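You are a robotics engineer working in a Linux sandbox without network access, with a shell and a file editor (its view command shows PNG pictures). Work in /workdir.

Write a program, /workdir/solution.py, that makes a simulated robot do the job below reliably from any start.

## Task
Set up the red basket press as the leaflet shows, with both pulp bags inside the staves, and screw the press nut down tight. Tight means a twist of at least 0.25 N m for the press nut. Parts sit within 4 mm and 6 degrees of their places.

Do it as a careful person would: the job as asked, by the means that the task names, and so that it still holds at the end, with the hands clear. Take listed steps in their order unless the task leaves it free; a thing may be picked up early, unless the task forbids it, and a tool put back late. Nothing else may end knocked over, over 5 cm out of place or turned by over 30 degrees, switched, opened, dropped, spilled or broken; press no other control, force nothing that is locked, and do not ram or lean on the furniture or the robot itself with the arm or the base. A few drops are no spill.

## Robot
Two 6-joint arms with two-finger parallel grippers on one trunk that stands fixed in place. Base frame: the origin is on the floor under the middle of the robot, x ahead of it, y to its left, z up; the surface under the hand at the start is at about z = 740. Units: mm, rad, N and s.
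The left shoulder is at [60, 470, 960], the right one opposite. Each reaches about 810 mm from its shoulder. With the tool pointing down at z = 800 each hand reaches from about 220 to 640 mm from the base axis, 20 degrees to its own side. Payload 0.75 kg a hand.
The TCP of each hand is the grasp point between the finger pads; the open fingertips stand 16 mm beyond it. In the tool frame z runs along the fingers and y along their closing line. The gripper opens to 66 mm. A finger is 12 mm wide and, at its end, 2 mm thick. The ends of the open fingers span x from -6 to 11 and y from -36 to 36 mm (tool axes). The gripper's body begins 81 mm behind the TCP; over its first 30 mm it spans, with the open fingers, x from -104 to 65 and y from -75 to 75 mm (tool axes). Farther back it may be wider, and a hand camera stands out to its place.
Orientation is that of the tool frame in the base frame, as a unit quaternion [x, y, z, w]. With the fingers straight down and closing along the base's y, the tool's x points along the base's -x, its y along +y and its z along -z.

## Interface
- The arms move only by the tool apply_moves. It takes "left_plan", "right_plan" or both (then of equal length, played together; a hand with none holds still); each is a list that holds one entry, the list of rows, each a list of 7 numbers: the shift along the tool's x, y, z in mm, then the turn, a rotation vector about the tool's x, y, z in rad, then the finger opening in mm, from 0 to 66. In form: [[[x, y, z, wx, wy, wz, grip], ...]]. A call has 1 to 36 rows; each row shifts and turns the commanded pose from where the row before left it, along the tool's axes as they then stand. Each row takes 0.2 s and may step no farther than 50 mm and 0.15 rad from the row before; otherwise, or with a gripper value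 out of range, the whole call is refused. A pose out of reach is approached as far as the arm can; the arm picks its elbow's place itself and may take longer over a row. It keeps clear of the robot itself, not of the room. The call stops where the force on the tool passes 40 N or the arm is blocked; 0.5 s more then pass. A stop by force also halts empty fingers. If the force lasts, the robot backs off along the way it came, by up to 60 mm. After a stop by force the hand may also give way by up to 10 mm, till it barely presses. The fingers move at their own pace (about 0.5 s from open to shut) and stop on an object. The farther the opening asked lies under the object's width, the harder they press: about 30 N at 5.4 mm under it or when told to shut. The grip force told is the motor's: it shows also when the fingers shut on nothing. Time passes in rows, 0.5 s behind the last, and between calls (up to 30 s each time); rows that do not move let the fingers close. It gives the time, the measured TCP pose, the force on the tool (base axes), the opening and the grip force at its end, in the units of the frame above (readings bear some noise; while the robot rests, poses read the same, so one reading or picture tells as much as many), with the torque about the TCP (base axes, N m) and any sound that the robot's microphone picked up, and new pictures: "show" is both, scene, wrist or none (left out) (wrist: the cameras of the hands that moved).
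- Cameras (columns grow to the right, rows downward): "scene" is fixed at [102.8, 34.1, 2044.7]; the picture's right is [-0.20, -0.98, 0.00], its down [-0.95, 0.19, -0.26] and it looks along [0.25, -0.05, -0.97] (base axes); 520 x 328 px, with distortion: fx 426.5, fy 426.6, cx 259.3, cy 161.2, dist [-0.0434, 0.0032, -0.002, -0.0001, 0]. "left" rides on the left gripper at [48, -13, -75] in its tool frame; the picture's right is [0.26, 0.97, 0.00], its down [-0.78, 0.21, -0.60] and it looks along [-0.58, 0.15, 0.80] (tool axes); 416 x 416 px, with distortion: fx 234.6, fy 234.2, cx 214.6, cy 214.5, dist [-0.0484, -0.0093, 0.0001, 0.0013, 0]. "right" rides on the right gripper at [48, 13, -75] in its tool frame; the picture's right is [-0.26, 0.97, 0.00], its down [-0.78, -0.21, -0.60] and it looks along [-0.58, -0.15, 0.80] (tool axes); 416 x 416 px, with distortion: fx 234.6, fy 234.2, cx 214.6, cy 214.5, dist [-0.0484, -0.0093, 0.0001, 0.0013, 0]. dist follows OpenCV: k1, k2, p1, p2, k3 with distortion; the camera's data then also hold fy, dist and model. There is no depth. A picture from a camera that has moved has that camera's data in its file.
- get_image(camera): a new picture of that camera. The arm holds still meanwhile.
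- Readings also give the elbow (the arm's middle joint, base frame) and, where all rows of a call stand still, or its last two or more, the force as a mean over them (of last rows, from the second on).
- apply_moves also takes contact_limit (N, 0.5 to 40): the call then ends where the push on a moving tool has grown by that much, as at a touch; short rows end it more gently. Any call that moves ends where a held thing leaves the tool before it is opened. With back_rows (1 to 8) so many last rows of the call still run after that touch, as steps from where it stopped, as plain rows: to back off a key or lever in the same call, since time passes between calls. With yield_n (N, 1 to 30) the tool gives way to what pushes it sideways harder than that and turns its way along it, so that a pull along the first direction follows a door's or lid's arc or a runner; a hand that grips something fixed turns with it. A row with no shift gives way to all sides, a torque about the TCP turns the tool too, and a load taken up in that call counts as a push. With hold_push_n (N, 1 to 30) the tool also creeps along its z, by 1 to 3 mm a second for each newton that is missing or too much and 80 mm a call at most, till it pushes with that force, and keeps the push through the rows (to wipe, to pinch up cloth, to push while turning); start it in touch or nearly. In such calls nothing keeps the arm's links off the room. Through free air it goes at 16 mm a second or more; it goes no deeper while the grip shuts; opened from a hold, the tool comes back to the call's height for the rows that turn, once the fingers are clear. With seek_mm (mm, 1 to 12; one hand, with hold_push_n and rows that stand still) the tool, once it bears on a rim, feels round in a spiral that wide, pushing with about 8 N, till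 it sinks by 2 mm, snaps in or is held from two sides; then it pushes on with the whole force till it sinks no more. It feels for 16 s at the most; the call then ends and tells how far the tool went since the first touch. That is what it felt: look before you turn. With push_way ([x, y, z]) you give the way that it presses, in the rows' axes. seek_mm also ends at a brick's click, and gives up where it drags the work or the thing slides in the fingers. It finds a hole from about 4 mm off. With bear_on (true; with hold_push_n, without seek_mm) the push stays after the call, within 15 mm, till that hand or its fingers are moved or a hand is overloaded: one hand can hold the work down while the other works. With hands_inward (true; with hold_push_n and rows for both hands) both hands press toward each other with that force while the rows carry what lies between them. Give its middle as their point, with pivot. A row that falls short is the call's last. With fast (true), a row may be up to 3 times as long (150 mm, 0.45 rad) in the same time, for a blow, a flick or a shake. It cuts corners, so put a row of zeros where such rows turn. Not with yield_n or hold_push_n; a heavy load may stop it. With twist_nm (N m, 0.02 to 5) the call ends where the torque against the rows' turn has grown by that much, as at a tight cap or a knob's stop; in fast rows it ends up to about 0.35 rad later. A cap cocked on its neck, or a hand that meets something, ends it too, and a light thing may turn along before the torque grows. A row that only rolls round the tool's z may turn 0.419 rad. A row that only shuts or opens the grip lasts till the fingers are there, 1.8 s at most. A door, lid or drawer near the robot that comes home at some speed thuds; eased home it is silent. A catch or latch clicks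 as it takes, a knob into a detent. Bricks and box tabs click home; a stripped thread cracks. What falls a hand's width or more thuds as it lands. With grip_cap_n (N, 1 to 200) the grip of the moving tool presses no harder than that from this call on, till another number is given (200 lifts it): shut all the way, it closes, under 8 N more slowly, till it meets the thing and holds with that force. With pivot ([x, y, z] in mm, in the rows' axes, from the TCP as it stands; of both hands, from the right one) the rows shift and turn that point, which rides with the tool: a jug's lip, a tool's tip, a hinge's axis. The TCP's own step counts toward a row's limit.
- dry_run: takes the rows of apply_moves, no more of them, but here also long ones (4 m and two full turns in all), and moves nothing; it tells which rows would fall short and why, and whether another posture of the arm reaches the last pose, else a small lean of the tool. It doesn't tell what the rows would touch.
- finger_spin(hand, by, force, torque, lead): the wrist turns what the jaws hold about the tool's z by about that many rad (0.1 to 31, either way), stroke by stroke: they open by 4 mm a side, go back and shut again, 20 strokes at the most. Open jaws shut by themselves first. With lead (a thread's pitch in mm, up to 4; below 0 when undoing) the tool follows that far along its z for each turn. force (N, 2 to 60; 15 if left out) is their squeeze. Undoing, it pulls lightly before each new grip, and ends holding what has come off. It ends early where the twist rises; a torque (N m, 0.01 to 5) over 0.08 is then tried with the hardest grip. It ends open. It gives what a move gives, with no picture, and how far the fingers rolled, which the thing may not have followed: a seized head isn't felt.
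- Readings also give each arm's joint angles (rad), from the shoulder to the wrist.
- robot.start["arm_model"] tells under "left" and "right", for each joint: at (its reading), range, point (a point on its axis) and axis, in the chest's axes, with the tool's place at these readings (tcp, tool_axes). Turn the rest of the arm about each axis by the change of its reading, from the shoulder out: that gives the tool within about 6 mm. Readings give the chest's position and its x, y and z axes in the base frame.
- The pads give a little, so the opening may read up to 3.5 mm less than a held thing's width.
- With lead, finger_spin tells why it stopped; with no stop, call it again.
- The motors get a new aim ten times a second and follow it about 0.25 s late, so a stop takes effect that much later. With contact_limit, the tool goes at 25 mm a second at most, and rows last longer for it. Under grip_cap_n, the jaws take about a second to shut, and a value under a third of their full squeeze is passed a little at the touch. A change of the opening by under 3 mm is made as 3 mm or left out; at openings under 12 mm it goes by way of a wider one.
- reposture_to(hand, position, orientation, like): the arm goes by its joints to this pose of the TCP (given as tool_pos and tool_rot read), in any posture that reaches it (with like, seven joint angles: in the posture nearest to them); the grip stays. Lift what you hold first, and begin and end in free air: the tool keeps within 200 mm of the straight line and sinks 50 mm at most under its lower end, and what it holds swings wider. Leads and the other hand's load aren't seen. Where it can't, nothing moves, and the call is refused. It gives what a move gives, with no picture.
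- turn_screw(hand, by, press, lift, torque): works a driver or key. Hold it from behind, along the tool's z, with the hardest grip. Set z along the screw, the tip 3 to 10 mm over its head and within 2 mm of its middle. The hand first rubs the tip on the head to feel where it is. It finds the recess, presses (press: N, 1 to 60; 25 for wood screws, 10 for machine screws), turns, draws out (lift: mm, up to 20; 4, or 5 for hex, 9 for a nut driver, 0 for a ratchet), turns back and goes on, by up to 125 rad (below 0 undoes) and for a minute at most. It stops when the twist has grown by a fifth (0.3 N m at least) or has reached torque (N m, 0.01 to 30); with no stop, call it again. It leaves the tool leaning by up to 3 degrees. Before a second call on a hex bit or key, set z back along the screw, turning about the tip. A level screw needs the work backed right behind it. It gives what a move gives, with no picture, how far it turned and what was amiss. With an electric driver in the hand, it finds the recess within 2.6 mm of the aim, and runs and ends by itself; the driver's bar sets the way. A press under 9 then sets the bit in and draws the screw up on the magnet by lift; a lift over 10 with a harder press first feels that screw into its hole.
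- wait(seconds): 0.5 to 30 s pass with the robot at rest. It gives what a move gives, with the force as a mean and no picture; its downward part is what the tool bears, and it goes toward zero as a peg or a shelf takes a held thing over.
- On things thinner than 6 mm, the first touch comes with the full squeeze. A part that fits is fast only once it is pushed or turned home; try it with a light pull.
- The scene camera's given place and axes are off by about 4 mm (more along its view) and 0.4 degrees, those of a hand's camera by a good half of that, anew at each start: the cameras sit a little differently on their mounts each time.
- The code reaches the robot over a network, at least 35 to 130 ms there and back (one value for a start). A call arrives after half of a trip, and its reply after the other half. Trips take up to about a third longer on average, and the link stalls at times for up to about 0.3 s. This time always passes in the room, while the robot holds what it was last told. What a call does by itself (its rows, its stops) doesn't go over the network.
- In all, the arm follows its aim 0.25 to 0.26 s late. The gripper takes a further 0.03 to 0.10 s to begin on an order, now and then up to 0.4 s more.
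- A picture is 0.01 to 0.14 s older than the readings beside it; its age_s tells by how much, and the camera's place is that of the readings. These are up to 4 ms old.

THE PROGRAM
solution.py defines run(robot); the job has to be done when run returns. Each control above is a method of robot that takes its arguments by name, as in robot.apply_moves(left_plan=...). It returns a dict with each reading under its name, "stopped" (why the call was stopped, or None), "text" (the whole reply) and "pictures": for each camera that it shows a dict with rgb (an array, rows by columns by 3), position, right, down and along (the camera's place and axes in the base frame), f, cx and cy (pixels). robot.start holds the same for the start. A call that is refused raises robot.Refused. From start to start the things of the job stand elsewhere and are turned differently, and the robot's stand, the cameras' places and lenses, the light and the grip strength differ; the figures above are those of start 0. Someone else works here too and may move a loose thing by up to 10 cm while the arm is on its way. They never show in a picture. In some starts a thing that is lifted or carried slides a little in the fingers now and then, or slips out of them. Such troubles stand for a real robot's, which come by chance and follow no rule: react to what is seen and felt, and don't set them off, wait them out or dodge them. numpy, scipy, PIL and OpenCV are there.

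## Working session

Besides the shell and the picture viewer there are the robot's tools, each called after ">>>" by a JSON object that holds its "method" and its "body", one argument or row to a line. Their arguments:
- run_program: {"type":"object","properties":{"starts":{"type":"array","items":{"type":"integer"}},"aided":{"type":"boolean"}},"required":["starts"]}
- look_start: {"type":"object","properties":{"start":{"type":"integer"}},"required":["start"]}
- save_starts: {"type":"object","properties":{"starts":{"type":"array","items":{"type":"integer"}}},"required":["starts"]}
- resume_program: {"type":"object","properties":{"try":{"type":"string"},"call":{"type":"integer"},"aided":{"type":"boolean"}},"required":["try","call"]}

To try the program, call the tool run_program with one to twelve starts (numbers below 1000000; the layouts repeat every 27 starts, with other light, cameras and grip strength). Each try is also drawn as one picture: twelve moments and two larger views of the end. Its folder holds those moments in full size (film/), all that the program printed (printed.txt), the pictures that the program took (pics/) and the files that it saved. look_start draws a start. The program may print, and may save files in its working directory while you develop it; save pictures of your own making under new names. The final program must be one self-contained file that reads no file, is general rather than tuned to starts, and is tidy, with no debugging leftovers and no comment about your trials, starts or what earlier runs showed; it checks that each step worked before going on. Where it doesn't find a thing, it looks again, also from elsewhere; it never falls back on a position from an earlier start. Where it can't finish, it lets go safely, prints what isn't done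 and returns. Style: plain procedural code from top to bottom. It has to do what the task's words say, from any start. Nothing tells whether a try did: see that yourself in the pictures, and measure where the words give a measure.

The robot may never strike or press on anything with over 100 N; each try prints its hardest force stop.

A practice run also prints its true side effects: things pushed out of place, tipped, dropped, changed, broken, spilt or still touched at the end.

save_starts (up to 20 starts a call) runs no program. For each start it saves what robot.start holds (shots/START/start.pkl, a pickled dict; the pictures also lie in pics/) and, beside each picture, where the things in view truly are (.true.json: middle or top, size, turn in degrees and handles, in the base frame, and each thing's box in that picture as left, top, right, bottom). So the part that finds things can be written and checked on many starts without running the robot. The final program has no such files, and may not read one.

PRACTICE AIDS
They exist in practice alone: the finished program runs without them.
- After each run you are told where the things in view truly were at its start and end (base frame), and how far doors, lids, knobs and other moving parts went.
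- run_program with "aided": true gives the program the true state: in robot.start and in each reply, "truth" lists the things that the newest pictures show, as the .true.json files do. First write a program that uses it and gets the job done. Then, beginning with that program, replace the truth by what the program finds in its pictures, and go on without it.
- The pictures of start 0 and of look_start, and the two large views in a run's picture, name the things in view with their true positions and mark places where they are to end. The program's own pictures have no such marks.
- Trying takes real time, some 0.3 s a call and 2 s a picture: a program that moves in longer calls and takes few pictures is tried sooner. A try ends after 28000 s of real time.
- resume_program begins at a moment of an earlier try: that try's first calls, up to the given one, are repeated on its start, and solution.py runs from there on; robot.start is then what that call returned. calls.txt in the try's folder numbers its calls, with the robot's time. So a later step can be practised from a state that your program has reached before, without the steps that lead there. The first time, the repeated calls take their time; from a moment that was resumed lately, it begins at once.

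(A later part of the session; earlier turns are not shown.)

```bash
cd /workdir && cat dev/src/5_motion.py
```

```text
# ---------------------------------------------------------------- clearance

ROBOT_STAND = dict(solids=[slab(-500, 195, -700, 700, 0, 860)])
for entry in KINDS.values():
    entry['points'] = surface_points(entry['mesh']['quads'], max(10, entry['radius'] / 8))


def distance_to(kind, points):
    """The signed distance from points in a part's own frame to its solids."""
    nearest = np.full(len(points), np.inf)
    for low, high, inner, outer, lean in kind['solids']:
        p = apply(spin('y', -lean), points) if lean else points
        r = np.hypot(p[:, 0], p[:, 1])
        d = np.c_[np.maximum(low - p, p - high), np.maximum(r - outer, inner - r)]
        nearest = np.minimum(nearest, norm(np.maximum(d, 0), axis=1) + np.minimum(d.max(1), 0))
    return nearest


def clearance(points, but=(), reach=70.0):
    """The distance from each point to the table, the robot's stand or the nearest part, up to reach."""
    nearest = np.full(len(points), reach)
    if 'table' not in but:
        nearest = np.minimum(np.minimum(points[:, 2] - TABLE, reach), distance_to(ROBOT_STAND, points))
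    for name in parts(but):
        kind, T = kind_of(name), where(name)
        offset = points - apply(T, kind['middle'])
        near = np.flatnonzero(np.einsum('ij,ij->i', offset, offset) < (kind['radius'] + reach) ** 2)
        if len(near):
            nearest[near] = np.minimum(nearest[near], distance_to(kind, apply(inverse(T), points[near])))
    return nearest


def held_by(hand):
    return next(iter(children(hand)), None)


def true_joints(hand):
    return ARMS[hand]['q'] + ARMS[hand]['offset'] + ARMS[hand]['slack']


def joints_for(hand, T):
    """The joint readings at which the TCP truly has these poses."""
    return solve_joints(hand, T) - ARMS[hand]['offset'] - ARMS[hand]['slack']


def reachable(hand, T):
    return (joint_room(joints_for(hand, T)) > 0) & (solve_joints(hand, T)[..., 2] > LOWEST[2])


def arm_balls(hand, q):
    """Rough balls over the whole arm for these joint readings: centres and radii."""
    frames = link_poses(hand, q + ARMS[hand]['offset'])
    gap = ARMS[hand]['gap'] / 2
    tool = np.r_[HAND_BALLS, [CAMERA_BALL[hand]], [[6, s * (gap + y), z, r] for s in (1, -1) for y, z, r in
                                                  ((2, 8, 10), (6, -10, 14), (12, -32, 20), (16, -58, 26))]]
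    links = [(frames[1], np.array([[0, 0, z, 55.0] for z in (0, 100, 200)])),
             (frames[2], np.array([[0, 0, z, 48.0] for z in (0, 60, 120, 180, 240, 290)])), (frames[6], tool)]
    return np.concatenate([apply(F, b[:, :3]) for F, b in links], -2), np.concatenate([b[:, 3] for _, b in links])


def hand_room(hand, T, gap, but=()):
    """The clearance of the hand at each of these poses."""
    centres, radii = hand_balls(hand, gap)
    return (clearance(apply(T, centres).reshape(-1, 3), but).reshape(len(T), len(radii)) - radii).min(1)


def arm_room(hand, q, but=()):
    """The clearance of the arm and its load from the parts, the stand and the other arm."""
    load = held_by(hand)
    but = (*but, load)
    T = forward(hand, q + ARMS[hand]['offset'] + ARMS[hand]['slack'])
    centres, radii = arm_balls(hand, q)
    room = np.minimum(hand_room(hand, T, ARMS[hand]['gap'], but),
                      (clearance(centres[:, 3:9].reshape(-1, 3), but, 90).reshape(len(q), -1) - radii[3:9]).min(1))
    if load:
        points = apply(T @ THINGS[load]['T'], kind_of(load)['points'])
        room = np.minimum(room, clearance(points.reshape(-1, 3), but).reshape(len(q), -1).min(1))
        few = points[:, ::len(points[0]) // 16]
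        centres, radii = np.concatenate([centres, few], 1), np.r_[radii, np.full(few.shape[1], 8)]
    if OTHER[hand] not in but:
        others, sizes = arm_balls(OTHER[hand], ARMS[OTHER[hand]]['q'])
        room = np.minimum(room, (norm(centres[:, :, None] - others, axis=3) - radii[:, None] - sizes).min((1, 2)) - 8)
    return np.minimum(room, (centres[:, 9:, 2] - radii[9:]).min(1) - NOW['unknown up to'])


# ---------------------------------------------------------------- moving an arm

# Roughly how many mm a turn of each joint moves the hand.
LEVERS = np.array([600, 600, 450, 200, 250, 120])
RUN_UP = np.array([3, 6, 6, 6, 4, 8]) * 1e-3


def play(q):
    """How far each joint stops short of its aim, because of its friction."""
    reach = UPPER_ARM * np.sin(q[1] + CROOK) + FOREARM * np.sin(q[1] + q[2])
    return np.array([3.5, min(1.5 + 0.024 * reach, 13), 9, 2.5, 2.3, 5]) * 1e-3


def send(hand, aims, grip, **options):
    """Sends joint aims as rows and gives the reply."""
    arm = ARMS[hand]
    rows = []
    for aim in aims:
        step = to_twist(inverse(forward(hand, arm['aim'])) @ forward(hand, aim))
        pieces = int(max(norm(step[:3]) / 48, norm(step[3:]) / 0.145) * 1.02) + 1
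        poses = forward(hand, np.linspace(arm['aim'], aim, pieces + 1))
        rows += [[*map(float, to_twist(inverse(a) @ b)), float(np.clip(grip, 0, 66))] for a, b in zip(poses, poses[1:])]
        arm.update(aim=aim, grip=grip)
    for first in range(0, len(rows), 36):
        reply = NOW['robot'].apply_moves(**{hand + '_plan': [rows[first:first + 36]]}, **options)
        note_readings(reply)
        trace_move(hand, rows, options, reply)  #D
        if reply['stopped']:
            arm['aim'] = arm['q']
            break
    return reply


def move(hand, aims, grip=None, **options):
    stopped = send(hand, aims, ARMS[hand]['grip'] if grip is None else grip, **options)['stopped']
    require(options or not stopped, f'the {hand} arm was stopped ({stopped})')


def lead(hand, path, step, grip=None, **options):
    """Leads the arm through these joint readings, aiming past each by the play; the last step is eased."""
    arm = ARMS[hand]
    q, arm['sense'] = arm['q'], None
    lag, aims = arm['aim'] - q, []
    for goal in path:
        change = goal - q
        lag = np.where(np.abs(change) > 5e-4, np.sign(change) * play(goal), np.clip(lag, -play(goal), play(goal)) - change)
        poses = forward(hand, np.linspace(q, goal, 6))
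        length = sum(max(norm(v[:3]), norm(v[3:]) * 300) for v in map(to_twist, inverse(poses[:-1]) @ poses[1:]))
        aims += list(np.linspace(q, goal, int(length / step) + 2)[1:] + lag)
        q = goal
    if length > 8:
        aims[-1:] = [aims[-1] - change * f * min(1, step / length) for f in (0.5, 0.2, 0)]
    move(hand, aims, grip, **options)


def follow(hand, path, step=36.0, grip=None, **options):
    """Leads the arm through free air, where it comes to rest within the play of its aim."""
    arm = ARMS[hand]
    start, change = arm['q'], np.diff([arm['q'], *path], axis=0)[-1]
    lead(hand, path, step, grip, **options)
    most = play(path[-1])
    dragged = (step <= 15) & ((arm['q'] - start) * change > 0) & (np.abs(arm['q'] - start) > 2e-3) & (np.abs(change) > 5e-4)
    arm['aim'] = arm['q'] + np.where(dragged, np.sign(change) * most, np.clip(arm['aim'] - arm['q'], -most, most))


def straight_way(hand, T, step):
    """Joint readings, about this far apart, that take the TCP in a straight line to T."""
    start = where(hand)
    v = to_twist(inverse(start) @ T)
    n = int(max(norm(v[:3]), norm(v[3:]) * 150) / step) + 1
    return joints_for(hand, np.array([start @ from_twist(v * t) for t in np.arange(1, n + 1) / n]))


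def glide(hand, T, step=12.0):
    follow(hand, straight_way(hand, T, 15), step)


def miss_of(hand, T, point=PAD):
    return apply(T, point) - apply(where(hand), point)


def settle(hand, T, point=PAD, within=1.5, tries=3):
    """Puts a point of the tool frame where the pose T has it. The hand comes from just above, every joint from the
    same side each time, so that the miss repeats and can be taken off the aim."""
    arm = ARMS[hand]
    path = joints_for(hand, shift(z=np.linspace(8, 0, 4)) @ T)
    lag = arm['aim'] - arm['q']
    if arm['sense'] is None:
        arm['sense'] = np.where(path[-1] >= path[-2], 1, -1)
        lag = arm['sense'] * play(path[-1])
    back = path[0] - arm['sense'] * (2 * play(path[0]) + np.maximum(RUN_UP - arm['sense'] * (path[-1] - path[0]), 0))
    for attempt in range(tries):
        move(hand, np.r_[[back, back], path, path[-1:]] + lag)
        log('   settle', hand, attempt, miss_of(hand, T, point))  #D
        if norm(miss_of(hand, T, point) * [1, 1, 0.4]) < within and norm(to_twist(inverse(T) @ where(hand))[3:]) < 0.02:
            break
        most = play(path[-1]) + 0.012
        lag = np.clip(lag + (1.0 if attempt == 0 else 0.7) * (path[-1] - arm['q']), -most, most)


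def descend(hand, T, step=3.0):
    """Carries the descent on to T, the joints lagging as they do now."""
    path = straight_way(hand, T, step)
    move(hand, np.r_[path, path[-1:]] + ARMS[hand]['aim'] - ARMS[hand]['q'])


def stir(hand, point, radius, centre):
    """Circles a point of the tool frame round the upright through a centre, using only the joints that have little friction."""
    J = jacobian(hand, true_joints(hand))
    J = where(hand)[:3, :3] @ (J[:3] + np.cross(J[3:].T, point).T)
    ease = np.array([0.3, 0, 0, 1, 1, 1])
    turns = (J * ease).T @ inverse((J * ease) @ J.T + 60 ** 2 * np.eye(3))
    back = np.clip(centre - apply(where(hand), point), -3, 3)[:2]
    move(hand, ARMS[hand]['aim'] + level(back + np.r_[np.tile(circle(radius, 6), (2, 1)), np.zeros((2, 2))], 0) @ turns.T)


def set_grip(hand, opening, **options):
    return send(hand, [ARMS[hand]['aim']] * 2, opening, **options)


def leg_cost(hand, a, b, ends, but):
    """The length of a straight leg in joint space, with a toll where it passes close; infinite if it touches.
    Near the ends of the route, given with their clearances, less room is asked for."""
    q = np.linspace(a, b, int(np.abs(b - a) @ LEVERS / 22) + 2)
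    room = arm_room(hand, q, but)
    possible = np.min([clear + np.abs(q - end) @ LEVERS / 9 for end, clear in ends], 0)
    if (room < np.minimum(possible - 3, 10)).any():
        return np.inf
    return len(q) + 3 + np.maximum(np.minimum(possible, 28) - room, 0).sum()


def displaced(hand, q, back, side, up):
    """The postures with the hand moved so far toward its shoulder, sideways and up."""
    away = apply(spin('z', q[:, 0]), np.c_[-back, side, up][:, None])[:, 0]
    return np.clip(solve_joints(hand, shift(*away.T) @ forward(hand, q)), LOWEST, HIGHEST)


def waypoints(hand, start, goal, count, but):
    """Clear postures over the two ends of a way or, given a count, at random above and beside it."""
    if count:
        between = start + (goal - start) * np.clip(RANDOM.uniform(-0.7, 1.7, (count, 1)), 0, 1)
        q = displaced(hand, between, *RANDOM.uniform([-0.3, -0.6, 0], [1, 0.6, 1], (count, 3)).T * RANDOM.uniform(60, 100 + count, count))
    else:
        q = displaced(hand, np.repeat([start, goal], 5, 0), *np.tile([[0, 0, 0, 50, 90], [0] * 5, [45, 90, 140, 90, 180]], 2))
    return q[arm_room(hand, q, but) > 15]


def plan_route(hand, goal, but=()):
    """Joint readings that lead clear of everything to the goal, by a roadmap whose legs are checked as needed."""
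    nodes, checked, best = np.array([ARMS[hand]['q'], goal]), {}, (np.inf, None)
    ends = list(zip(nodes, arm_room(hand, nodes, but)))
    for count in (0, 40, 120, 250) if ends[1][1] > 0 else ():
        nodes = np.r_[nodes, waypoints(hand, *nodes[:2], count, but)]
        costs = np.abs(nodes[:, None] - nodes) @ LEVERS / 22 + 4
        for _ in range(30 + count // 2):
            blocked = np.bincount([i for (i, j), cost in checked.items() if cost == np.inf], minlength=len(nodes))
            guessed = costs + np.add.outer(blocked, blocked) * (1 + count // 100)
            for leg, cost in checked.items():
                guessed[leg] = cost
            total, before = dijkstra(guessed, indices=0, return_predecessors=True)
            if total[1] >= 0.7 * best[0] - 10:
                break
            route = [1]
            while route[0]:
                route.insert(0, before[route[0]])
            for i, j in zip(route, route[1:]):
                if (i, j) not in checked:
                    checked[i, j] = checked[j, i] = leg_cost(hand, nodes[i], nodes[j], ends, but)
            best = min(best, (sum(checked[leg] for leg in zip(route, route[1:])), list(nodes[route[1:]])), key=lambda b: b[0])
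        if best[0] < 120 + 30 * count + np.abs(goal - nodes[0]) @ LEVERS / 22:
            break
    return best[1]


def travel(hand, goal, but=(), grip=None):
    """Takes the arm by a clear route to these joint readings, parking the other arm if that is in the way."""
    route = plan_route(hand, goal, but)
    if route is None and not parked(OTHER[hand]):
        park(OTHER[hand])
        route = plan_route(hand, goal, but)
    log('  travel', hand, route and len(route), goal)  #D
    require(route, f'the {hand} arm has no clear way')
    follow(hand, route, grip=grip)


def withdraw(hand):
    """Draws a hand that is close to something straight up or, if that is freer, back along its fingers."""
    distances, choices = np.arange(0, 131, 10.0), []
    for way in [shift(z=distances) @ where(hand)] + [where(hand) @ shift(z=-distances)] * (held_by(hand) is None):
        way = way[np.cumprod(reachable(hand, way) | (distances == 0)) > 0]
        room = arm_room(hand, joints_for(hand, way))
        last = np.argmax(room > 15) if room.max() > 15 else len(way) - 1
        choices.append((np.maximum(15 - room[:last + 1], 0).sum() + 100 * (room[last] < 15), last, way[last]))
    _, last, T = min(choices, key=lambda choice: choice[0])
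    if last:
        glide(hand, T)


def parking(hand):
    side = 1 if hand == 'left' else -1
    return solve_joints(hand, shift(300, 500 * side, 1090) @ pointing(0.1 * side, 0.2))


def parked(hand):
    return np.abs(ARMS[hand]['q'] - parking(hand)).max() < 0.1


def park(hand):
    route = None if parked(hand) else plan_route(hand, parking(hand))
    if route:
        follow(hand, route)


# ---------------------------------------------------------------- looking

def look(camera):
    """A new picture; the camera takes its bearings from the parts that stand firm."""
    view = view_of(camera, NOW['robot'].get_image(camera=camera)['pictures'][camera])
    firm = [name for name in ('base', 'rack') if name in parts()] + [name for name in ('hoop', 'plate') if name in children('base')]
    view['bearings'] = [name for name in firm if observe(view, name)]
    return dict(view, camera=where('camera ' + camera))


def in_plain_view(hand, T, points, scenery):
    """The share of these points that the hand's camera would see with the TCP at T."""
    camera, load = T @ THINGS['camera ' + hand]['T'], held_by(hand)
    quads = np.concatenate([scenery, apply(T, hand_quads(ARMS[hand]['gap']))]
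                           + ([apply(T @ THINGS[load]['T'], kind_of(load)['mesh']['quads'])] if load else []))
    sight = points - camera[:3, 3]
    clear = cast(camera[:3, 3], unit(sight), quads, quads[:, 0])[0] > norm(sight, axis=1) - 6
    return (clear & in_picture(NOW['lens'][hand], pixels(NOW['lens'][hand], apply(inverse(camera), points)), 15)).mean()


def viewpoints(hand, points, distance, wish, but, doubt):
    """Joints from which the hand's camera sees the points, the best first: near the wished (heading, tilt, roll) or
    else near by, and across the direction in which their place is most in doubt."""
    target, n = points.mean(0), 2500
    angles = RANDOM.uniform([-1.4, -0.35, -1.2], [1.4, 1.15, 1.2], (n, 3))
    ahead = np.arctan2(*(target - SHOULDER[hand])[1::-1])
    R = pointing(ahead + angles[:, 0], angles[:, 1]) @ spin('z', angles[:, 2])
    far = distance * RANDOM.uniform(0.85, 1.7, n)
    rays = unit(np.c_[RANDOM.uniform(-0.2, 0.2, n), RANDOM.uniform(-0.55, -0.1, n), np.ones(n)]) * far[:, None]
    T = shift(*(target - np.einsum('nij,nj->ni', R[:, :3, :3], apply(THINGS['camera ' + hand]['T'], rays))).T) @ R
    q = joints_for(hand, T)
    cost = 4 * (far / distance - 1) + (np.abs(q - ARMS[hand]['q']) @ [2, 1, 1, 0.5, 0.7, 0.3] if wish is None else 3 * norm(angles - wish, axis=1))
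    if doubt is not None:
        sight = unit(target - (T @ THINGS['camera ' + hand]['T'])[:, :3, 3])
        left = inverse(inverse(doubt) + (np.eye(3) - sight[:, :, None] * sight[:, None]) / (far[:, None, None] / 500) ** 2)
        cost += 15 * np.sqrt(left[:, 0, 0] + left[:, 1, 1])
    order = np.flatnonzero(reachable(hand, T))
    order, clear = order[np.argsort(cost[order])], []
    for chunk in np.split(order, range(200, len(order), 200)) if len(order) else ():
        clear += list(chunk[arm_room(hand, q[chunk]) > 26]) if len(clear) < 60 else []
    scenery, best = backdrop(dict(arms=arm_quads([OTHER[hand]])), (*but, held_by(hand)))[0], []
    for k in clear[:80]:
        if cost[k] < min(best, default=(np.inf,))[0] or len(best) < 3:
            best.append((cost[k] + 15 * (1 - in_plain_view(hand, T[k], points, scenery)), k))
    return [q[k] for _, k in sorted(best)[:3]]


def look_at(hand, points, distance, wish=None, but=(), doubt=None):
    """Brings the hand's camera to bear on the points and takes a picture; None if there is no way to such a place."""
    for q in viewpoints(hand, np.array(points, float), distance, wish, but, doubt):
        route = plan_route(hand, q)
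        if route:
            follow(hand, route)
            return look(hand)
    return None
```

```bash
cd /workdir && cat dev/src/7_grips.py dev/src/6_survey.py
```

```text
# ---------------------------------------------------------------- grips

TILTS = np.arange(-40, 86, 5) * DEG
HANDOVER_COST, DETOUR_COST = 2.0, 7.0
NO_PLAN = dict(cost=np.inf)


def grip_set(kind, x, y, z, heading, tilt, cost, skew=0.0, widest=61):
    """Tool poses in the part's frame with the pads shut on it at these points, less those where the hand would meet the
    part. A skewed grip is turned off the part's faces, which lets a hand reach farther."""
    x, y, z, heading, tilt, cost, skew = np.broadcast_arrays(x, y, z, heading, tilt, cost, skew)
    T = shift(x, y, z) @ pointing(heading + skew, tilt) @ shift(*-PAD)
    x, y, z = np.moveaxis(apply(inverse(T), surface_points(KINDS[kind]['mesh']['quads'], 2.5)), -1, 0)
    back, front, recess = (np.interp(z, FINGER[:, 0], FINGER[:, k]) for k in (1, 2, 3))
    between = (x > back) & (x < front) & (np.abs(y) < 36) & (z < FINGER[-1, 0])
    high, low = np.where(between, y - recess, -36).max(1), np.where(between, y + recess, 36).min(1)
    T, fits = T @ shift(y=(high + low) / 2), high - low < widest
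    for hand in HANDS:
        centres, radii = hand_balls(hand, high - low + 3.5)
        fits &= (distance_to(KINDS[kind], apply(T, centres).reshape(-1, 3)).reshape(len(T), -1) - 1.2 * radii).min(1) > 0
    return some(dict(T=T, width=high - low, cost=cost, skew=skew), fits)


def some(grips, which):
    return {key: value[which] for key, value in grips.items()}


def joined(*sets):
    return {key: np.concatenate([grips[key] for grips in sets]) for key in sets[0]}


def stave_grips():
    """Across the faces or across the edges; at a stretch, with the very tips of the fingers."""
    narrow, tilt, depth = combinations([0, 1, 2], TILTS, [6, 10, 15, 22, 30, 45, 55])
    tips = narrow == 2
    cost = 3 * narrow + np.maximum(2 * (tilt - 0.2), 0) + 6 * np.maximum(0.1 - tilt, 0) + 0.6 * np.maximum(14 - depth, 0)
    grips = grip_set('stave', -5.0 * tips, 0, STAVE_LENGTH - depth, (narrow == 0) * PI / 2, tilt, np.where(tips & ((depth > 15) | (tilt < 0.6)), np.inf, cost))
    return some(grips, grips['cost'] < np.inf)


def bag_grips():
    """Across the flat and the round side, beside the middle, where the spindle will be."""
    def grips(tilts, offsets, skews):
        end, turned, tilt, offset, depth, skew = combinations([1, -1], [0, 1], tilts, offsets, [10, 15], skews)
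        cost = 0.4 * (offset - 14) + 2 * tilt + 0.3 * (15 - depth) + 2 * turned + 20 * skew
        return grip_set('bag', 26, end * offset, BAG_HEIGHT - depth, turned * PI - end * PI / 2, tilt * (1 - 2 * turned), cost, end * skew)
    return joined(grips(TILTS[8:-3], [14, 17, 20, 24], [0.0]), grips(TILTS[13:-3], [19, 24], [0.2, 0.35]))


def block_grips():
    skew, offset, tilt, height = combinations(0.2 * np.arange(-2, 3), [0, 22], TILTS[4:-2], [15, 19])
    cost = 2 * np.abs(tilt - 0.15) + 0.17 * (height - 15) + 0.1 * offset + 18 * np.abs(skew)
    return grip_set('block', 0, -offset, height, PI / 2, tilt, cost, skew)


def hoop_grips():
    side, tilt, depth = combinations([1, -1], TILTS[6:-3], [4, 7])
    return grip_set('hoop', 60.8, side * depth * np.sin(tilt), 22 - depth * np.cos(tilt), side * PI / 2, tilt,
                    3 * np.abs(tilt - 0.1) + 0.3 * (depth - 4), widest=15.5)


def middle_grips(kind, width, heights, heading=0.0):
    """Grips across a part's axis, with the pads at one of these heights, the best first."""
    tilt, k = combinations(TILTS[4:-2], range(len(heights)))
    return grip_set(kind, 0, 0, np.array(heights)[k], heading, tilt, 2 * np.abs(tilt - 0.15) + 0.7 * k, widest=width + 1.5)


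GRIPS = {'stave': stave_grips(), 'bag': bag_grips(), 'hoop': hoop_grips(), 'plate': middle_grips('plate', 40, [38, 42]),
         'block': block_grips(), 'washer': middle_grips('washer', 34, [4, 7, 10]),
         'nut': middle_grips('nut', 28, [19, 22, 24, 26], PI / 4)}
GIVING_GRIPS = some(dict(GRIPS['stave'], cost=0.3 * GRIPS['stave']['cost']), apply(GRIPS['stave']['T'], [PAD])[:, 0, 2] < STAVE_LENGTH - 40)


def variants(name, any_turn=False):
    """The turns that leave a part looking the same."""
    return spin('z', np.arange(0, 2 * PI - 0.01, PI / 12 if any_turn else kind_of(name)['period'] or PI / 12))


def strain(q):
    """A toll for a nearly straight elbow or wrist and for joints near their ends."""
    return 14 * np.maximum(0.95 - q[..., 2], 0) + 14 * np.maximum(0.6 - q[..., 4], 0) + 10 * np.maximum(0.15 - joint_room(q), 0)


def way_costs(hand, way, width, slack, but, least=1.5):
    """The cost of each of n ways (steps x n tool poses) for fingers that are open by slack, and shut at its first pose."""
    cost = np.where(reachable(hand, way).all(0), strain(joints_for(hand, way)).max(0), np.inf)
    room = np.where(cost < np.inf, np.inf, least)
    for T, extra in [(way[0], 0)] + [(step, slack) for step in way]:
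        k = room > least
        room[k] = np.minimum(room[k], hand_room(hand, T[k], np.minimum(width[k] + extra, 66), but))
    return cost + np.where(room > least, 0.25 * np.maximum(7 - room, 0) ** 2, np.inf)


def best_of(cost, turns):
    """For each grip, the least of its costs over the part's turns, and that turn."""
    cost = cost.reshape(len(turns), -1)
    return cost.min(0), turns[cost.argmin(0)]


def cheapest(plans):
    return min([NO_PLAN, *plans], key=lambda plan: plan['cost'])


def hover_height(name, at, T):
    """How far above these tool poses the fingers are well clear of a part that lies at that pose."""
    return apply(at, kind_of(name)['points'])[:, 2].max() + 26 - apply(T, [PAD])[..., 0, 2]


def holder(name):
    return THINGS[name]['parent'] if THINGS[name]['parent'] in HANDS and name in parts() else None


def grips_for(hand, name, grips, at=None):
    """Those of the grips in which this hand can pick the part up, each with the turn of the part's frame that it is
    meant for; of a part that is held, the grip that it is held in."""
    if at is None and holder(name):
        held = dict(T=inverse(THINGS[name]['T']), width=ARMS[holder(name)]['held width'], cost=0.0, skew=0.0, start=np.eye(4))
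        return some({key: np.array([value]) for key, value in held.items()}, np.array([holder(name) == hand]))
    at, turns = where(name) if at is None else at, variants(name)
    T = (at @ turns[:, None] @ grips['T']).reshape(-1, 4, 4)
    way = shift(z=np.outer([0, 0.3, 0.6, 1], hover_height(name, at, T))) @ T
    cost, start = best_of(way_costs(hand, way, np.tile(grips['width'], len(turns)), 14, [name]), turns)
    return some(dict(grips, cost=grips['cost'] + cost, start=start), cost < np.inf)


def grips_to(hand, name, grips, goal, way, least=1.5):
    """Those of the grips in which this hand can set the part down by way of poses in the goal's frame, each with the
    part's turn there."""
    turns = variants(name, name == 'nut')
    T = goal @ way[:, None] @ (turns[:, None] @ grips['T']).reshape(-1, 4, 4)
    cost, turn = best_of(way_costs(hand, T, np.tile(grips['width'], len(turns)), 6, [name], least), turns)
    return some(dict(grips, cost=grips['cost'] + cost, turn=turn), cost < np.inf)


def picks_of(name):
    return {hand: grips_for(hand, name, GRIPS[name.split()[0]]) for hand in HANDS}


def direct_plan(name, picks, goal, way):
    """The cheapest way for one hand, given the grips in which each can pick the part up, to take it to the goal."""
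    placings = {hand: grips_to(hand, name, picks[hand], goal, way, -1 if holder(name) else 1.5) for hand in HANDS}
    return cheapest(dict(some(grips, grips['cost'].argmin()), name=name, hand=hand) for hand, grips in placings.items() if len(grips['T']))


def hands_apart(giver, give, taker, take, gap):
    """The clearance between two hands at these poses, and as either of them backs off."""
    (a, ra), (b, rb) = hand_balls(giver, gap), hand_balls(taker, gap)
    a, b = apply(give, a), apply(take, b)
    backs = np.r_[np.outer([0, 20, 45], take[:3, 2]), -np.outer([20, 45], give[:3, 2])]
    return min((cdist(a + back, b) - ra[:, None] - rb).min() for back in backs)


def meeting_pose(name, giver, give, take):
    """A pose in the air at which one hand can pass the part to the other."""
    x, y, z, yaw, lean, roll = RANDOM.uniform([300, -80, 900, -PI, -0.8, -0.5], [470, 120, 1000, PI, 0.8, 0.5], (4000, 6)).T
    poses = shift(x, y, z) @ spin('z', yaw) @ spin('x', lean) @ spin('y', roll)
    cost, joints = 1.5 * (np.abs(lean) + np.abs(roll)) + (z - 900) / 100, {}
    for hand, grip in ((giver, give), (OTHER[giver], take)):
        way = poses @ grip @ shift(z=np.array([[0.0], [-55]]))
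        joints[hand] = q = joints_for(hand, way)
        cost = cost + np.where(reachable(hand, way).all(0), strain(q).max(0) + 0.4 * np.abs(q[0, :, 3:]).sum(1), np.inf)
    for k in np.argsort(cost)[:20]:
        (a, ra), (b, rb) = arm_balls(giver, joints[giver][0, k]), arm_balls(OTHER[giver], joints[OTHER[giver]][1, k])
        apart = (norm(a[:, None] - b, axis=2) - ra[:, None] - rb).min()
        if cost[k] < np.inf and apart > 12 and min(arm_room(h, joints[h][:, k], [OTHER[h], name]).min() for h in HANDS) > 25:
            return poses[k]
    return None


def handover_plan(name, goal, way, giver):
    """The cheapest way for one hand to take a stave by its middle and the other to take it on to the goal."""
    gives, takes, turns = grips_for(giver, name, GIVING_GRIPS), grips_to(OTHER[giver], name, GRIPS['stave'], goal, way), variants(name)
    i, k, t = combinations(np.arange(len(gives['T'])), np.arange(len(takes['T'])), np.arange(len(turns)))
    give, take = inverse(turns)[t] @ gives['T'][i], takes['T'][k]
    facing = (give[:, :3, 2] * take[:, :3, 2]).sum(1)
    cost = HANDOVER_COST + gives['cost'][i] + takes['cost'][k] + 6 * np.maximum(facing, 0) ** 2
    pairs = [j for j in np.argsort(cost) if facing[j] < 0.5][:500]
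    rooms = [hands_apart(giver, give[j], OTHER[giver], take[j], 30) for j in pairs]
    for total, j in sorted((cost[j] + 0.3 * max(18 - room, 0), j) for j, room in zip(pairs, rooms) if room > 7)[:60:5]:
        meeting = meeting_pose(name, giver, give[j], take[j])
        if meeting is not None:
            return dict(some(gives, i[j]), cost=total, name=name, hand=giver, meeting=meeting,
                        take=dict(some(takes, k[j]), start=turns[t[j]]))
    return NO_PLAN


def free_spots(name):
    """Poses on the table round the base at which the part would have room, the roomier ones first."""
    x, y, yaw = RANDOM.uniform([-165, -330, -PI], [60, 330, PI], (1200, 3)).T
    spots = shift(where('base')[0, 3] + x, where('base')[1, 3] + y, TABLE) @ spin('z', yaw) @ shift(*-kind_of(name)['middle'][:2])
    points = apply(spots, kind_of(name)['points'][::4])
    room = clearance(points.reshape(-1, 3), [name, 'table']).reshape(len(spots), -1).min(1)
    return [spots[k] for k in np.argsort(-np.minimum(room, 45), kind='stable') if room[k] > 18]


def detour_plan(name, goal=None, way=None):
    """The cheapest way to a spot on the table from which the part can be taken on to the goal in a new grip."""
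    def shortlist(grips):
        return some(grips, np.argsort(grips['cost'])[:120:2])
    picks, best = {hand: shortlist(grips) for hand, grips in picks_of(name).items()}, NO_PLAN
    onward = [] if goal is None else [(hand, shortlist(grips_to(hand, name, GRIPS[name.split()[0]], goal, way))) for hand in HANDS]
    least = sum(min([grips['cost'].min(initial=np.inf) for _, grips in choice], default=0) for choice in (picks.items(), onward))
    for count, spot in enumerate(free_spots(name)[:250] if least < np.inf else []):
        then = min([grips_for(hand, name, grips, spot)['cost'].min(initial=np.inf) for hand, grips in onward], default=0)
        if then + DETOUR_COST < best['cost']:
            plan = direct_plan(name, picks, spot, shift(z=[0, 15, 35]))
            best = cheapest([best, dict(plan, spot=spot, cost=plan['cost'] + then + DETOUR_COST)])
        if best['cost'] < DETOUR_COST + least + 1 + count / 10:
            break
    return best


def remoteness(name):
    """How glad one should be to get a stave placed: those at the end of the arms' reach suit only a few sockets."""
    nearest = norm(middle_of(name)[:2] - SHOULDER[by_nearness(middle_of('rack'))[0]][:2])
    return np.clip((nearest - 550) / 14, 0, 7) if THINGS[name]['parent'] == 'rack' else 0


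def best_plan(names, goal, way):
    """Which of the parts to take to the goal, and how; the remote and the earlier ones are preferred."""
    remote = sorted((name for name in names if remoteness(name) > 2), key=remoteness, reverse=True)[:3]
    best, least = NO_PLAN, np.inf
    for count, name in enumerate(remote + [name for name in names if name not in remote], -len(remote)):
        plan = direct_plan(name, picks_of(name), goal, way)
        if name in STAVES and plan['cost'] > HANDOVER_COST + 1.5:
            plan = cheapest([plan] + [handover_plan(name, goal, way, giver) for giver in HANDS])
        if plan['cost'] - remoteness(name) < least:
            best, least = plan, plan['cost'] - remoteness(name)
        if name in STAVES and count >= 0 and least < 4 + 2 * count:
            break
    if best['cost'] > DETOUR_COST + 5:
        best = cheapest([best] + [detour_plan(name, goal, way) for name in names[:2]])
    require(best is not NO_PLAN, f'no hand can bring the {names[0]} to its place')
    return best


# ---------------------------------------------------------------- the survey

STAVES = [f'stave {k}' for k in range(12)]
BAGS = ['bag 0', 'bag 1']
LOOSE = ['hoop', 'plate', *BAGS, 'nut', 'washer', 'block']


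def patch(x, y, radius, z=TABLE + 20):
    return level(np.r_[circle(radius, 8), [[0, 0]]] + [x, y], z)


def by_nearness(point):
    return sorted(HANDS, key=lambda hand: norm(point[:2] - SHOULDER[hand][:2]))


def find(views, name, area=WORKSPACE, rests=None):
    """Searches the pictures for a part and, if it is there, believes it."""
    merit, T = search(views, name, area, rests)
    log('  find', name, round(merit, 2), T if T is None else (T[:3, 3].round(), round(yaw_of(T) / DEG)))  #D
    if merit < {'nut': 0.12, 'washer': 0.12, 'bag': 0.22}.get(name.split()[0], 0.16) + 0.03 * (len(views) == 1):
        return False
    fresh = name not in THINGS
    put(name, 'table', T, table_spread(name, T, 12, 0.06))
    if name == 'rack' and fresh:
        for stave, slot in zip(STAVES, RACK_SLOTS):
            put(stave, 'rack', slot, spread([0.3, 0.3, 0.1, 0.003, 0.003, 0.01]))
    if name == 'washer':
        put('stand', 'table', T @ inverse(UPRIGHT[name]), table_spread('stand', T, 3, 0))
    return True


def inspect(name, doubt=0.0):
    """Looks at a part from close by, with one hand's camera and then with the other's, till it is seen where it should be."""
    points = apply(where(name), kind_of(name)['points'][::len(kind_of(name)['points']) // 20])
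    for hand in by_nearness(middle_of(name)):
        view = look_at(hand, points, 190, but=[name])
        if view and observe(view, name, doubt):
            return True
    return False


def close_views(area):
    """Pictures from the hands' cameras that together cover the area."""
    xs, ys = [np.linspace(a, b, 2 * int(np.ceil((b - a) / 280)) + 1)[1::2] for a, b in (area[:2], area[2:])]
    for y, x in zip(*combinations(ys, xs)):
        view = look_at(by_nearness(np.array([x, y]))[0], patch(x, y, 130), 350, (0, -0.1, 0), parts())
        if view:
            yield view, (x - 150, x + 150, y - 150, y + 150)


def locate(name, areas=(WORKSPACE,)):
    """Looks for a part, in one area after the other, from above and from the hands."""
    for area in areas:
        for hand in HANDS:
            park(hand)
        scene = look('scene')
        for view, part in close_views(area):
            if find([view, scene], name, part) or find([view], name, part):
                return
    raise Trouble(f'the {name} was not found')


def survey():
    """Finds the parts and calibrates both arms on the base."""
    for hand in HANDS:
        park(hand)
    scene = look('scene')
    for name, area in (('leaflet', (650, 900, -400, 200)), ('base', WORKSPACE), ('rack', WORKSPACE)):
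        if find([scene], name, area):
            observe(scene, name)
        else:
            locate(name, [area])
    for hand in HANDS:
        views = [look_at(hand, patch(*where('base')[:2, 3], 90, TABLE + 50), distance, wish, ['base'])
                 for distance, wish in ((380, (0, 0.2, 0)), (300, (0.7, 0.5, -0.8)), (260, (-0.7, 0.6, 0.8)))]
        require(any(view and 'base' in view['bearings'] for view in views), f'the {hand} camera does not see the base')
        park(hand)
    views = [look_at(hand, patch(x, y, 150), 400, (0, -0.1, 0), parts())
             for hand, x, y in (('right', 380, -130), ('right', 400, -400), ('right', 630, -380), ('left', 400, 150))]
    for hand in HANDS:
        park(hand)
    views = [view for view in [look('scene'), *views] if view]
    for name in [name for name in LOOSE if not find(views, name)]:
        locate(name)
    NOW['unknown up to'] = 0
```

```bash
cd /workdir && cp -r dev/src tmp/src_044 && sed -n 95,213p dev/src/2_models.py && cat dev/dl.py && cat dev/st.py && grep -n -B8 -m2 sighted runs/044_start16/log.txt | cut -c1-220
```

```text
WOOD, BLACK = (150, 118, 85), (38, 38, 45)
RED, DULL_RED, BRIGHT_RED = ((165, 90, 82), (84, 19, 12)), ((108, 55, 51),) * 2, ((175, 88, 76), (115, 45, 30))
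OAK, PINE, WALNUT = ((222, 156, 92), (134, 81, 22)), ((240, 190, 133), (175, 130, 78)), ((81, 48, 27), (61, 30, 7))
IRON, BRASS, STEEL = ((86, 80, 78), (38, 25, 16)), ((252, 178, 55), (152, 100, 27)), ((200, 188, 178),) * 2
CLOTH, VARNISH = ((245, 218, 172), (195, 170, 140)), ((130, 88, 68), (66, 36, 9))
PAPER, HOLE, SEAM = ((232, 215, 199),) * 2, ((48, 13, 9),) * 2, ((165, 130, 90),) * 2
FLOOR, RIM, SOCKET_RADIUS, SPINDLE_TOP = 30.0, 56.0, 56.3, 191.5
STAVE_LENGTH, BAG_HEIGHT, LEAFLET_LEAN = 110.0, 70.0, 0.497
RACK_SLOTS = shift(*combinations(66 * np.arange(-1.5, 2), 50.0 * np.arange(-1, 2), [8.0]))


def base_mesh():
    corner, t = 1 / np.cos(PI / 12), np.tan(PI / 12)
    cell = np.array([[65.6, 65.6 * t], [47.8, 47.8 * t], [47.8, -47.8 * t], [65.6, -65.6 * t]])
    socket = rectangle(SOCKET_RADIUS - 5.45, SOCKET_RADIUS + 5.45, -11, 11)
    return mesh((lathe([(96.2, 28.5), (96.2, 46)], 48), RED, 0.15), (lathe([(96.2, 46), (92.7, 46)], 48), RED, 0.6),
                (lathe([(92.7, 46), (92.7, 23.5)], 48), RED, 0.15), (lathe([(92.7, 23.5), (0, 23.5)], 48), DULL_RED, 0),
                (lathe([(65.6 * corner, 23.5), (65.6 * corner, RIM)], 12, PI / 12), RED, 0.15),
                (lathe([(47.8 * corner, RIM), (47.8 * corner, 23.5)], 12, PI / 12), RED, 0),
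                (around(loft([level(cell, RIM), level(socket, RIM)]), 12), RED, 1),
                (around(loft([level(socket, RIM), level(socket, FLOOR)]), 12), HOLE, 0),
                (box(-4.4, 4.4, -47.8, 47.8, FLOOR, 42), RED, 0),
                (lathe([(5.7, 42), (5.7, SPINDLE_TOP), (0, SPINDLE_TOP)], 24), STEEL, 0.3),
                (around(lathe([(6, 4), (6, 7), (0, 7)], 6) + [117, 0, 0], 3), STEEL, 0.1),
                (around(lathe([(14, 0), (14, 4), (0, 4)], 8) + [117, 0, 0], 3), DULL_RED, 0))


def bag_mesh():
    a = np.linspace(-1, 1, 17) * np.arccos(8.5 / 45.4)
    outline = 45.4 * np.c_[np.cos(a), np.sin(a)] - [26.7, 0]
    foot = [(0, 0), (0.8, 0), (0.95, 2.5), (0.95, 4.5), (1, 12)]
    loops = [level(outline * size + [26.7, 0], z) for size, z in foot + [(size, BAG_HEIGHT - z) for size, z in foot[::-1]]]
    return mesh(*[(loft(loops[a:b + 1]), colours, 0.5) for a, b, colours in
                  ((0, 2, CLOTH), (2, 3, SEAM), (3, 6, CLOTH), (6, 7, SEAM), (7, 9, CLOTH))])


def stave_mesh():
    def outline(x, y, bevel):
        half = np.array([[x, y - bevel], [x - bevel, y], [bevel - x, y], [-x, y - bevel]])
        return np.r_[half, -half]
    end, full = outline(4, 9.5, 0.3), outline(5, 10.5, 1)
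    return mesh((loft([level(0 * end, 0), level(end, 0), level(full, 1.5), level(full, STAVE_LENGTH - 1.5),
                       level(end, STAVE_LENGTH), level(0 * end, STAVE_LENGTH)]), OAK, 1))


def bore(r, height, colours=HOLE):
    return lathe([(r, height), (r, 0)], 24), colours, 1


def nut_mesh():
    ball = lathe([(6.8 * np.sin(t), -6.8 * np.cos(t)) for t in np.linspace(0, PI, 7)], 12) + [23.5, 0, 0]
    neck = apply(spin('y', PI / 2), lathe([(5, 13), (5, 23.5)], 10))
    return mesh((lathe([(6.5, 0), (14, 0), (14, 22), (6.5, 22)], 24), BRIGHT_RED, 1), bore(6.5, 22),
                (around(np.concatenate([ball, neck]) + [0, 0, 13.7], 4), BRIGHT_RED, 1))


# For each kind: its mesh, its solids and the turn about z that leaves it the same (0: any).
KINDS = {
    'base': (base_mesh(), [ring(0, 96, 0, FLOOR), ring(92, 96, 0, 46), ring(47.5, 67, 0, RIM), ring(0, 6, 0, SPINDLE_TOP),
                           slab(-4.5, 4.5, -48, 48, 0, 42), ring(0, 131, 0, 9), slab(-120, -90, -6, 6, 20, 40)], 2 * PI),
    'bag': (bag_mesh(), [slab(8.2, 46, -46, 46, 0, BAG_HEIGHT, outer=45.2)], 2 * PI),
    'stave': (stave_mesh(), [slab(-5, 5, -10.5, 10.5, 0, STAVE_LENGTH)], PI),
    'hoop': (mesh((lathe([(68, 0), (68, 22), (53.6, 22), (53.6, 19)], 48), IRON, 1),
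                  (lathe([(53.6, 19), (64, 19), (64, 0), (68, 0)], 48), IRON, 0)),
             [ring(64, 68, 0, 22), ring(53.6, 68, 19, 22)], 0),
    'plate': (mesh((lathe([(6.7, 0), (45, 0), (45, 14), (20, 14), (20, 50), (6.7, 50)], 36), PINE, 1), bore(6.7, 50, WALNUT)),
              [ring(0, 45, 0, 14), ring(0, 20, 0, 50)], 0),
    'block': (mesh((box(-18, 18, -44, 44, 0, 24), VARNISH, 1), (lathe([(6.8, 24.05), (0, 24.05)], 20), HOLE, 1)),
              [slab(-18, 18, -44, 44, 0, 24)], PI),
    'washer': (mesh((lathe([(6.5, 0), (17, 0), (17, 6), (6.5, 6)]), BRASS, 1), bore(6.5, 6, WALNUT)),
               [ring(0, 17, 0, 6)], 0),
    'stand': (mesh((box(-20, 20, -20, 20, 0, 6), WALNUT, 1), (lathe([(9, 6), (9, 16), (0, 16)], 12), WALNUT, 0)),
              [ring(0, 28, 0, 6), ring(0, 9, 0, 16)], PI / 2),
    'nut': (nut_mesh(), [ring(0, 14, 0, 22), slab(-31, 31, -6, 6, 7, 20.5, inner=19), slab(-6, 6, -31, 31, 7, 20.5, inner=19)], PI / 2),
    'rack': (mesh((box(-114.5, 114.5, -77.5, 77.5, 0, 8), WALNUT, 0.2),
                  *[(box(x - 15.5, x + 15.5, -77.5, 77.5, 8, 30), WALNUT, 0.2) for x in 66 * np.arange(-1.5, 2)]),
             [slab(-115, 115, -78, 78, 0, 30)], PI),
    'leaflet': (mesh((apply(spin('y', LEAFLET_LEAN), box(0, 2, -210, 210, 0, 304)), PAPER, 0.3)),
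                [slab(0, 6, -212, 212, 0, 306, lean=LEAFLET_LEAN), slab(0, 185, -212, 212, 0, 4)], 2 * PI),
}
KINDS = {kind: dict(zip(('mesh', 'solids', 'period'), entry)) for kind, entry in KINDS.items()}
for entry in KINDS.values():
    corners = entry['mesh']['quads'].reshape(-1, 3)
    entry['middle'] = (corners.min(0) + corners.max(0)) / 2
    entry['radius'] = norm(corners - entry['middle'], axis=1).max()
    low, high = corners.min(0), corners.max(0)
    entry['marks'] = np.c_[tuple(combinations(*np.c_[low, high][:2] * 0.7, [0, 6, min(high[2], 45)]))]


# ---------------------------------------------------------------- the shape of the hands

# Cross-sections of a finger: z, x from, x to, and y from, y to beyond half the opening.
FINGER = np.array([[-81, -24, 22, 7, 30], [-67, -26, 24, 7, 28], [-59, -32, 28, 7, 27], [-51, -28, 31, 6, 27],
                   [-39, -22.5, 24, 5, 24], [-8, -8.5, 17, 2, 11], [16, 1.5, 12, 0, 2.5]])
PAD = np.array([5.0, 0, 7])
FINGER_SKIN = loft([level(rectangle(*s[1:]), s[0]) for s in FINGER])
FINGER_POINTS = np.r_[surface_points(FINGER_SKIN[:16], 10), surface_points(FINGER_SKIN[16:], 6.5)]
HAND_BALLS = np.array([[x, y, -97, 19] for x in (-14, 8) for y in np.linspace(-58, 58, 6)]
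                      + [[-50, 0, -110, 20], [-80, -9, -112, 26], [-80, 9, -112, 26], [0, 0, -135, 38], [0, 0, -170, 34],
                         [0, 0, -200, 34], [30, 0, -100, 14]], float)
CAMERA_BALL = {'left': [53, -14, -83, 17], 'right': [53, 14, -83, 17]}


def hand_balls(hand, gap):
    """Centres (in the tool frame, for one opening or many) and radii of balls that cover the hand."""
    finger = level(FINGER_POINTS, 0)
    balls = np.r_[finger, finger * [1, -1, 1, 1], HAND_BALLS, [CAMERA_BALL[hand]]]
    side = np.r_[np.repeat([0.5, -0.5], len(finger)), np.zeros(len(HAND_BALLS) + 1)]
    return balls[:, :3] + np.multiply.outer(gap, side)[..., None] * [0, 1, 0], balls[:, 3]


def hand_quads(gap):
    """What a hand hides from a camera, a little oversize."""
    sections = FINGER + [0, -1.2, 1.2, -1.2, 1.2] + np.r_[np.zeros((6, 5)), [[1.5, 0, 0, 0, 0]]]
    fingers = [loft([level(rectangle(x0, x1, *sorted((side * (gap / 2 + y0), side * (gap / 2 + y1)))), z)
                     for z, x0, x1, y0, y1 in sections]) for side in (1, -1)]
    return np.concatenate(fingers + [box(-32, 26, -75, 75, -113, -82), box(-104, -32, -24, 24, -135, -88),
                                     box(-30, 30, -35, 35, -215, -113), box(26, 66, -28, 28, -110, -84)])
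import sys,json,glob
sys.path.insert(0,'/workdir/dev')
from build import source
exec(compile(source(),'/workdir/tmp/dev_src.py','exec'));open('/workdir/tmp/dev_src.py','w').write(source())
from PIL import Image
def tile(ims,cols,out='/workdir/tmp/m.png'):
    h=max(i.shape[0] for i in ims);w=max(i.shape[1] for i in ims);W=np.zeros((h*((len(ims)+cols-1)//cols),w*min(cols,len(ims)),3),np.uint8)
    for k,i in enumerate(ims): W[k//cols*h:k//cols*h+i.shape[0],k%cols*w:k%cols*w+i.shape[1]]=i
    Image.fromarray(W).save(out)
def overlay(rgb,pts,sc=2,text=''):
    im=cv2.resize(np.asarray(rgb).astype(np.uint8),None,fx=sc,fy=sc,interpolation=cv2.INTER_CUBIC)
    for uv,col in pts:
        for u in uv: cv2.circle(im,(int((u[0]+.5)*sc*8-4),int((u[1]+.5)*sc*8-4)),6,col,-1,cv2.LINE_AA,3)
    if rgb.shape[0]==rgb.shape[1]: im=np.ascontiguousarray(im[::-1,::-1])
    cv2.putText(im,text,(4,16),0,.55,(255,255,0),1,cv2.LINE_AA)
    return im
def picture_at(run,call):
    """restores the state in which picture #call was taken, and gives its view"""
    d=glob.glob('/workdir/runs/'+run)[0]
    if d not in LOGS: LOGS[d]=pickle.load(open(d+'/calls.pkl','rb'))
    calls=[c for c,n,k,r in LOGS[d][0] if n=='get_image']
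    files=[f for f in sorted(glob.glob(d+'/pics/*.png'),key=lambda f:int(f.split('/')[-1].split('_')[0])) if not f.split('/')[-1].startswith('000_')][-len(calls):]
    (cam,p),=restore(d+'/ck/pic%04d.gz'%call).items()
    p['rgb']=np.array(Image.open(files[calls.index(call)]).convert('RGB'))
    class R:
        def get_image(s,camera): return dict(pictures={cam:p})
    NOW['robot']=R(); return look(cam)
LOGS={}
def show_edges(view,w=150,sc=4,text=''):
    s,found,res,x=TRACE['edges']; uv=s['uv']; m=(uv.min(0)+uv.max(0))/2; off=np.clip(m-w/2,0,np.array(view['size'])-w).astype(int)
    rgb=view['rgb'][off[1]:off[1]+w,off[0]:off[0]+w]; rgb=255*(rgb/max(np.percentile(rgb,99),1)).clip(0,1)**0.8
    return overlay(rgb,[((uv-off)[found>.5],(0,255,0)),((uv-off)[found<=.5],(255,0,255))],sc,text)
"""st.py RUN : one line per start: aims per step (letters: hand; H hand-over, T table; ! mishap)"""
import sys,glob,re
for d in sorted(glob.glob('/workdir/runs/%s*'%sys.argv[1]),key=lambda d:int(d.split('start')[-1])):
    L=open(d+'/log.txt').read(); out=[]
    for b in L.split('\nSTEP ')[1:]:
        lab=b.split('\n')[0]; hands=re.findall(r'PLAN \S+ .*?(left|right) held',b)
        k='' if 'stave' in lab else lab.split()[-1][:2]+':'
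        if 'screwing' in lab: out.append('screw:%d'%b.count('STROKE')+'!'*b.count('MISHAP')); continue
        if 'tightening' in lab: out.append('wrench:%d'%b.count('WRENCH')+'!'*b.count('MISHAP')); continue
        out.append(k+(hands[-1][0] if hands else '')+'H'*len(re.findall(r'held.*hand-over',b))+'T'*len(re.findall(r'held.*spot',b))+str(len(re.findall(r'== +poised',b)))+'!'*b.count('MISHAP'))
    print(d.split('start')[-1].rjust(3),' '.join(out),'|',*re.findall(r'GAVE UP (.{0,50})',L),'CRASH'*('Traceback' in L))
99-   move#41 right 7 lag [ 2.1 25.  -5.8  0.3  7.3  1.3] at [ 540.8 -172.1  870.4] F [ 2.4 -1.3  0.5] gap 36.1  
100-   settle right 0 [ 0.9   0.06 -1.96]
101-   move#42 right 7 lag [ 2.  21.9 -5.5 -6.2  5.2  8.8] at [ 541.6 -171.2  863.4] F [ 1.  -0.2 -0.8] gap 36.1  
102-   settle right 0 [ 0.78 -1.    0.73]
103-  picture #43 ['right']
104-   fit right base n=313 sh=0.35 m=0.83 s=0.6 [ 0.07  0.16  0.17  0.11 -0.04  0.01] sw -0.02 
105-   fit right rack n=21 sh=0.02 m=0.70 s=0.2 [ 0.17  0.04  0.04  0.    0.03 -0.03] sw 0.07 
106-   fit right bag 1 n=192 sh=0.82 m=0.73 s=0.1 [ 0.09 -0.08 -0.02 -0.06 -0.02 -0.05] sw 0.04 
107:==  sighted [-0.7  0.9 31.1  0.1  0.1  0.2] sd [0.3  0.51 0.33 0.22 0.24 0.3 ]
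--
207-   move#83 right 7 lag [ 6.9 15.6  7.5  4.6 -2.2 -5.4] at [ 490.5 -170.1  872.4] F [ 0.8 -0.3 -0.9] gap 36.4  
208-   settle right 0 [-1.06  2.04 -0.73]
209-   move#84 right 7 lag [ 5.4 16.2  6.2  4.3  0.2 -8. ] at [ 489.3 -167.5  867.7] F [0.9 0.2 0.8] gap 36.4  
210-   settle right 0 [ 0.27 -0.66 -0.04]
211-  picture #85 ['right']
212-   fit right base n=338 sh=0.38 m=0.81 s=1.9 [ 0.35 -0.15  0.43 -0.02 -0.08  0.09] sw 0.02 
213-   fit right rack n=44 sh=0.05 m=0.75 s=0.1 [ 0.07  0.01  0.03 -0.    0.01 -0.01] sw 0.05 
214-   fit right bag 0 n=160 sh=0.57 m=0.77 s=0.2 [0.08 0.2  0.1  0.09 0.06 0.01] sw -0.04 
215:==  sighted [ 0.6 -0.6 31.7  0.  -0.  -0.2] sd [0.3  0.48 0.43 0.21 0.26 0.34]
```

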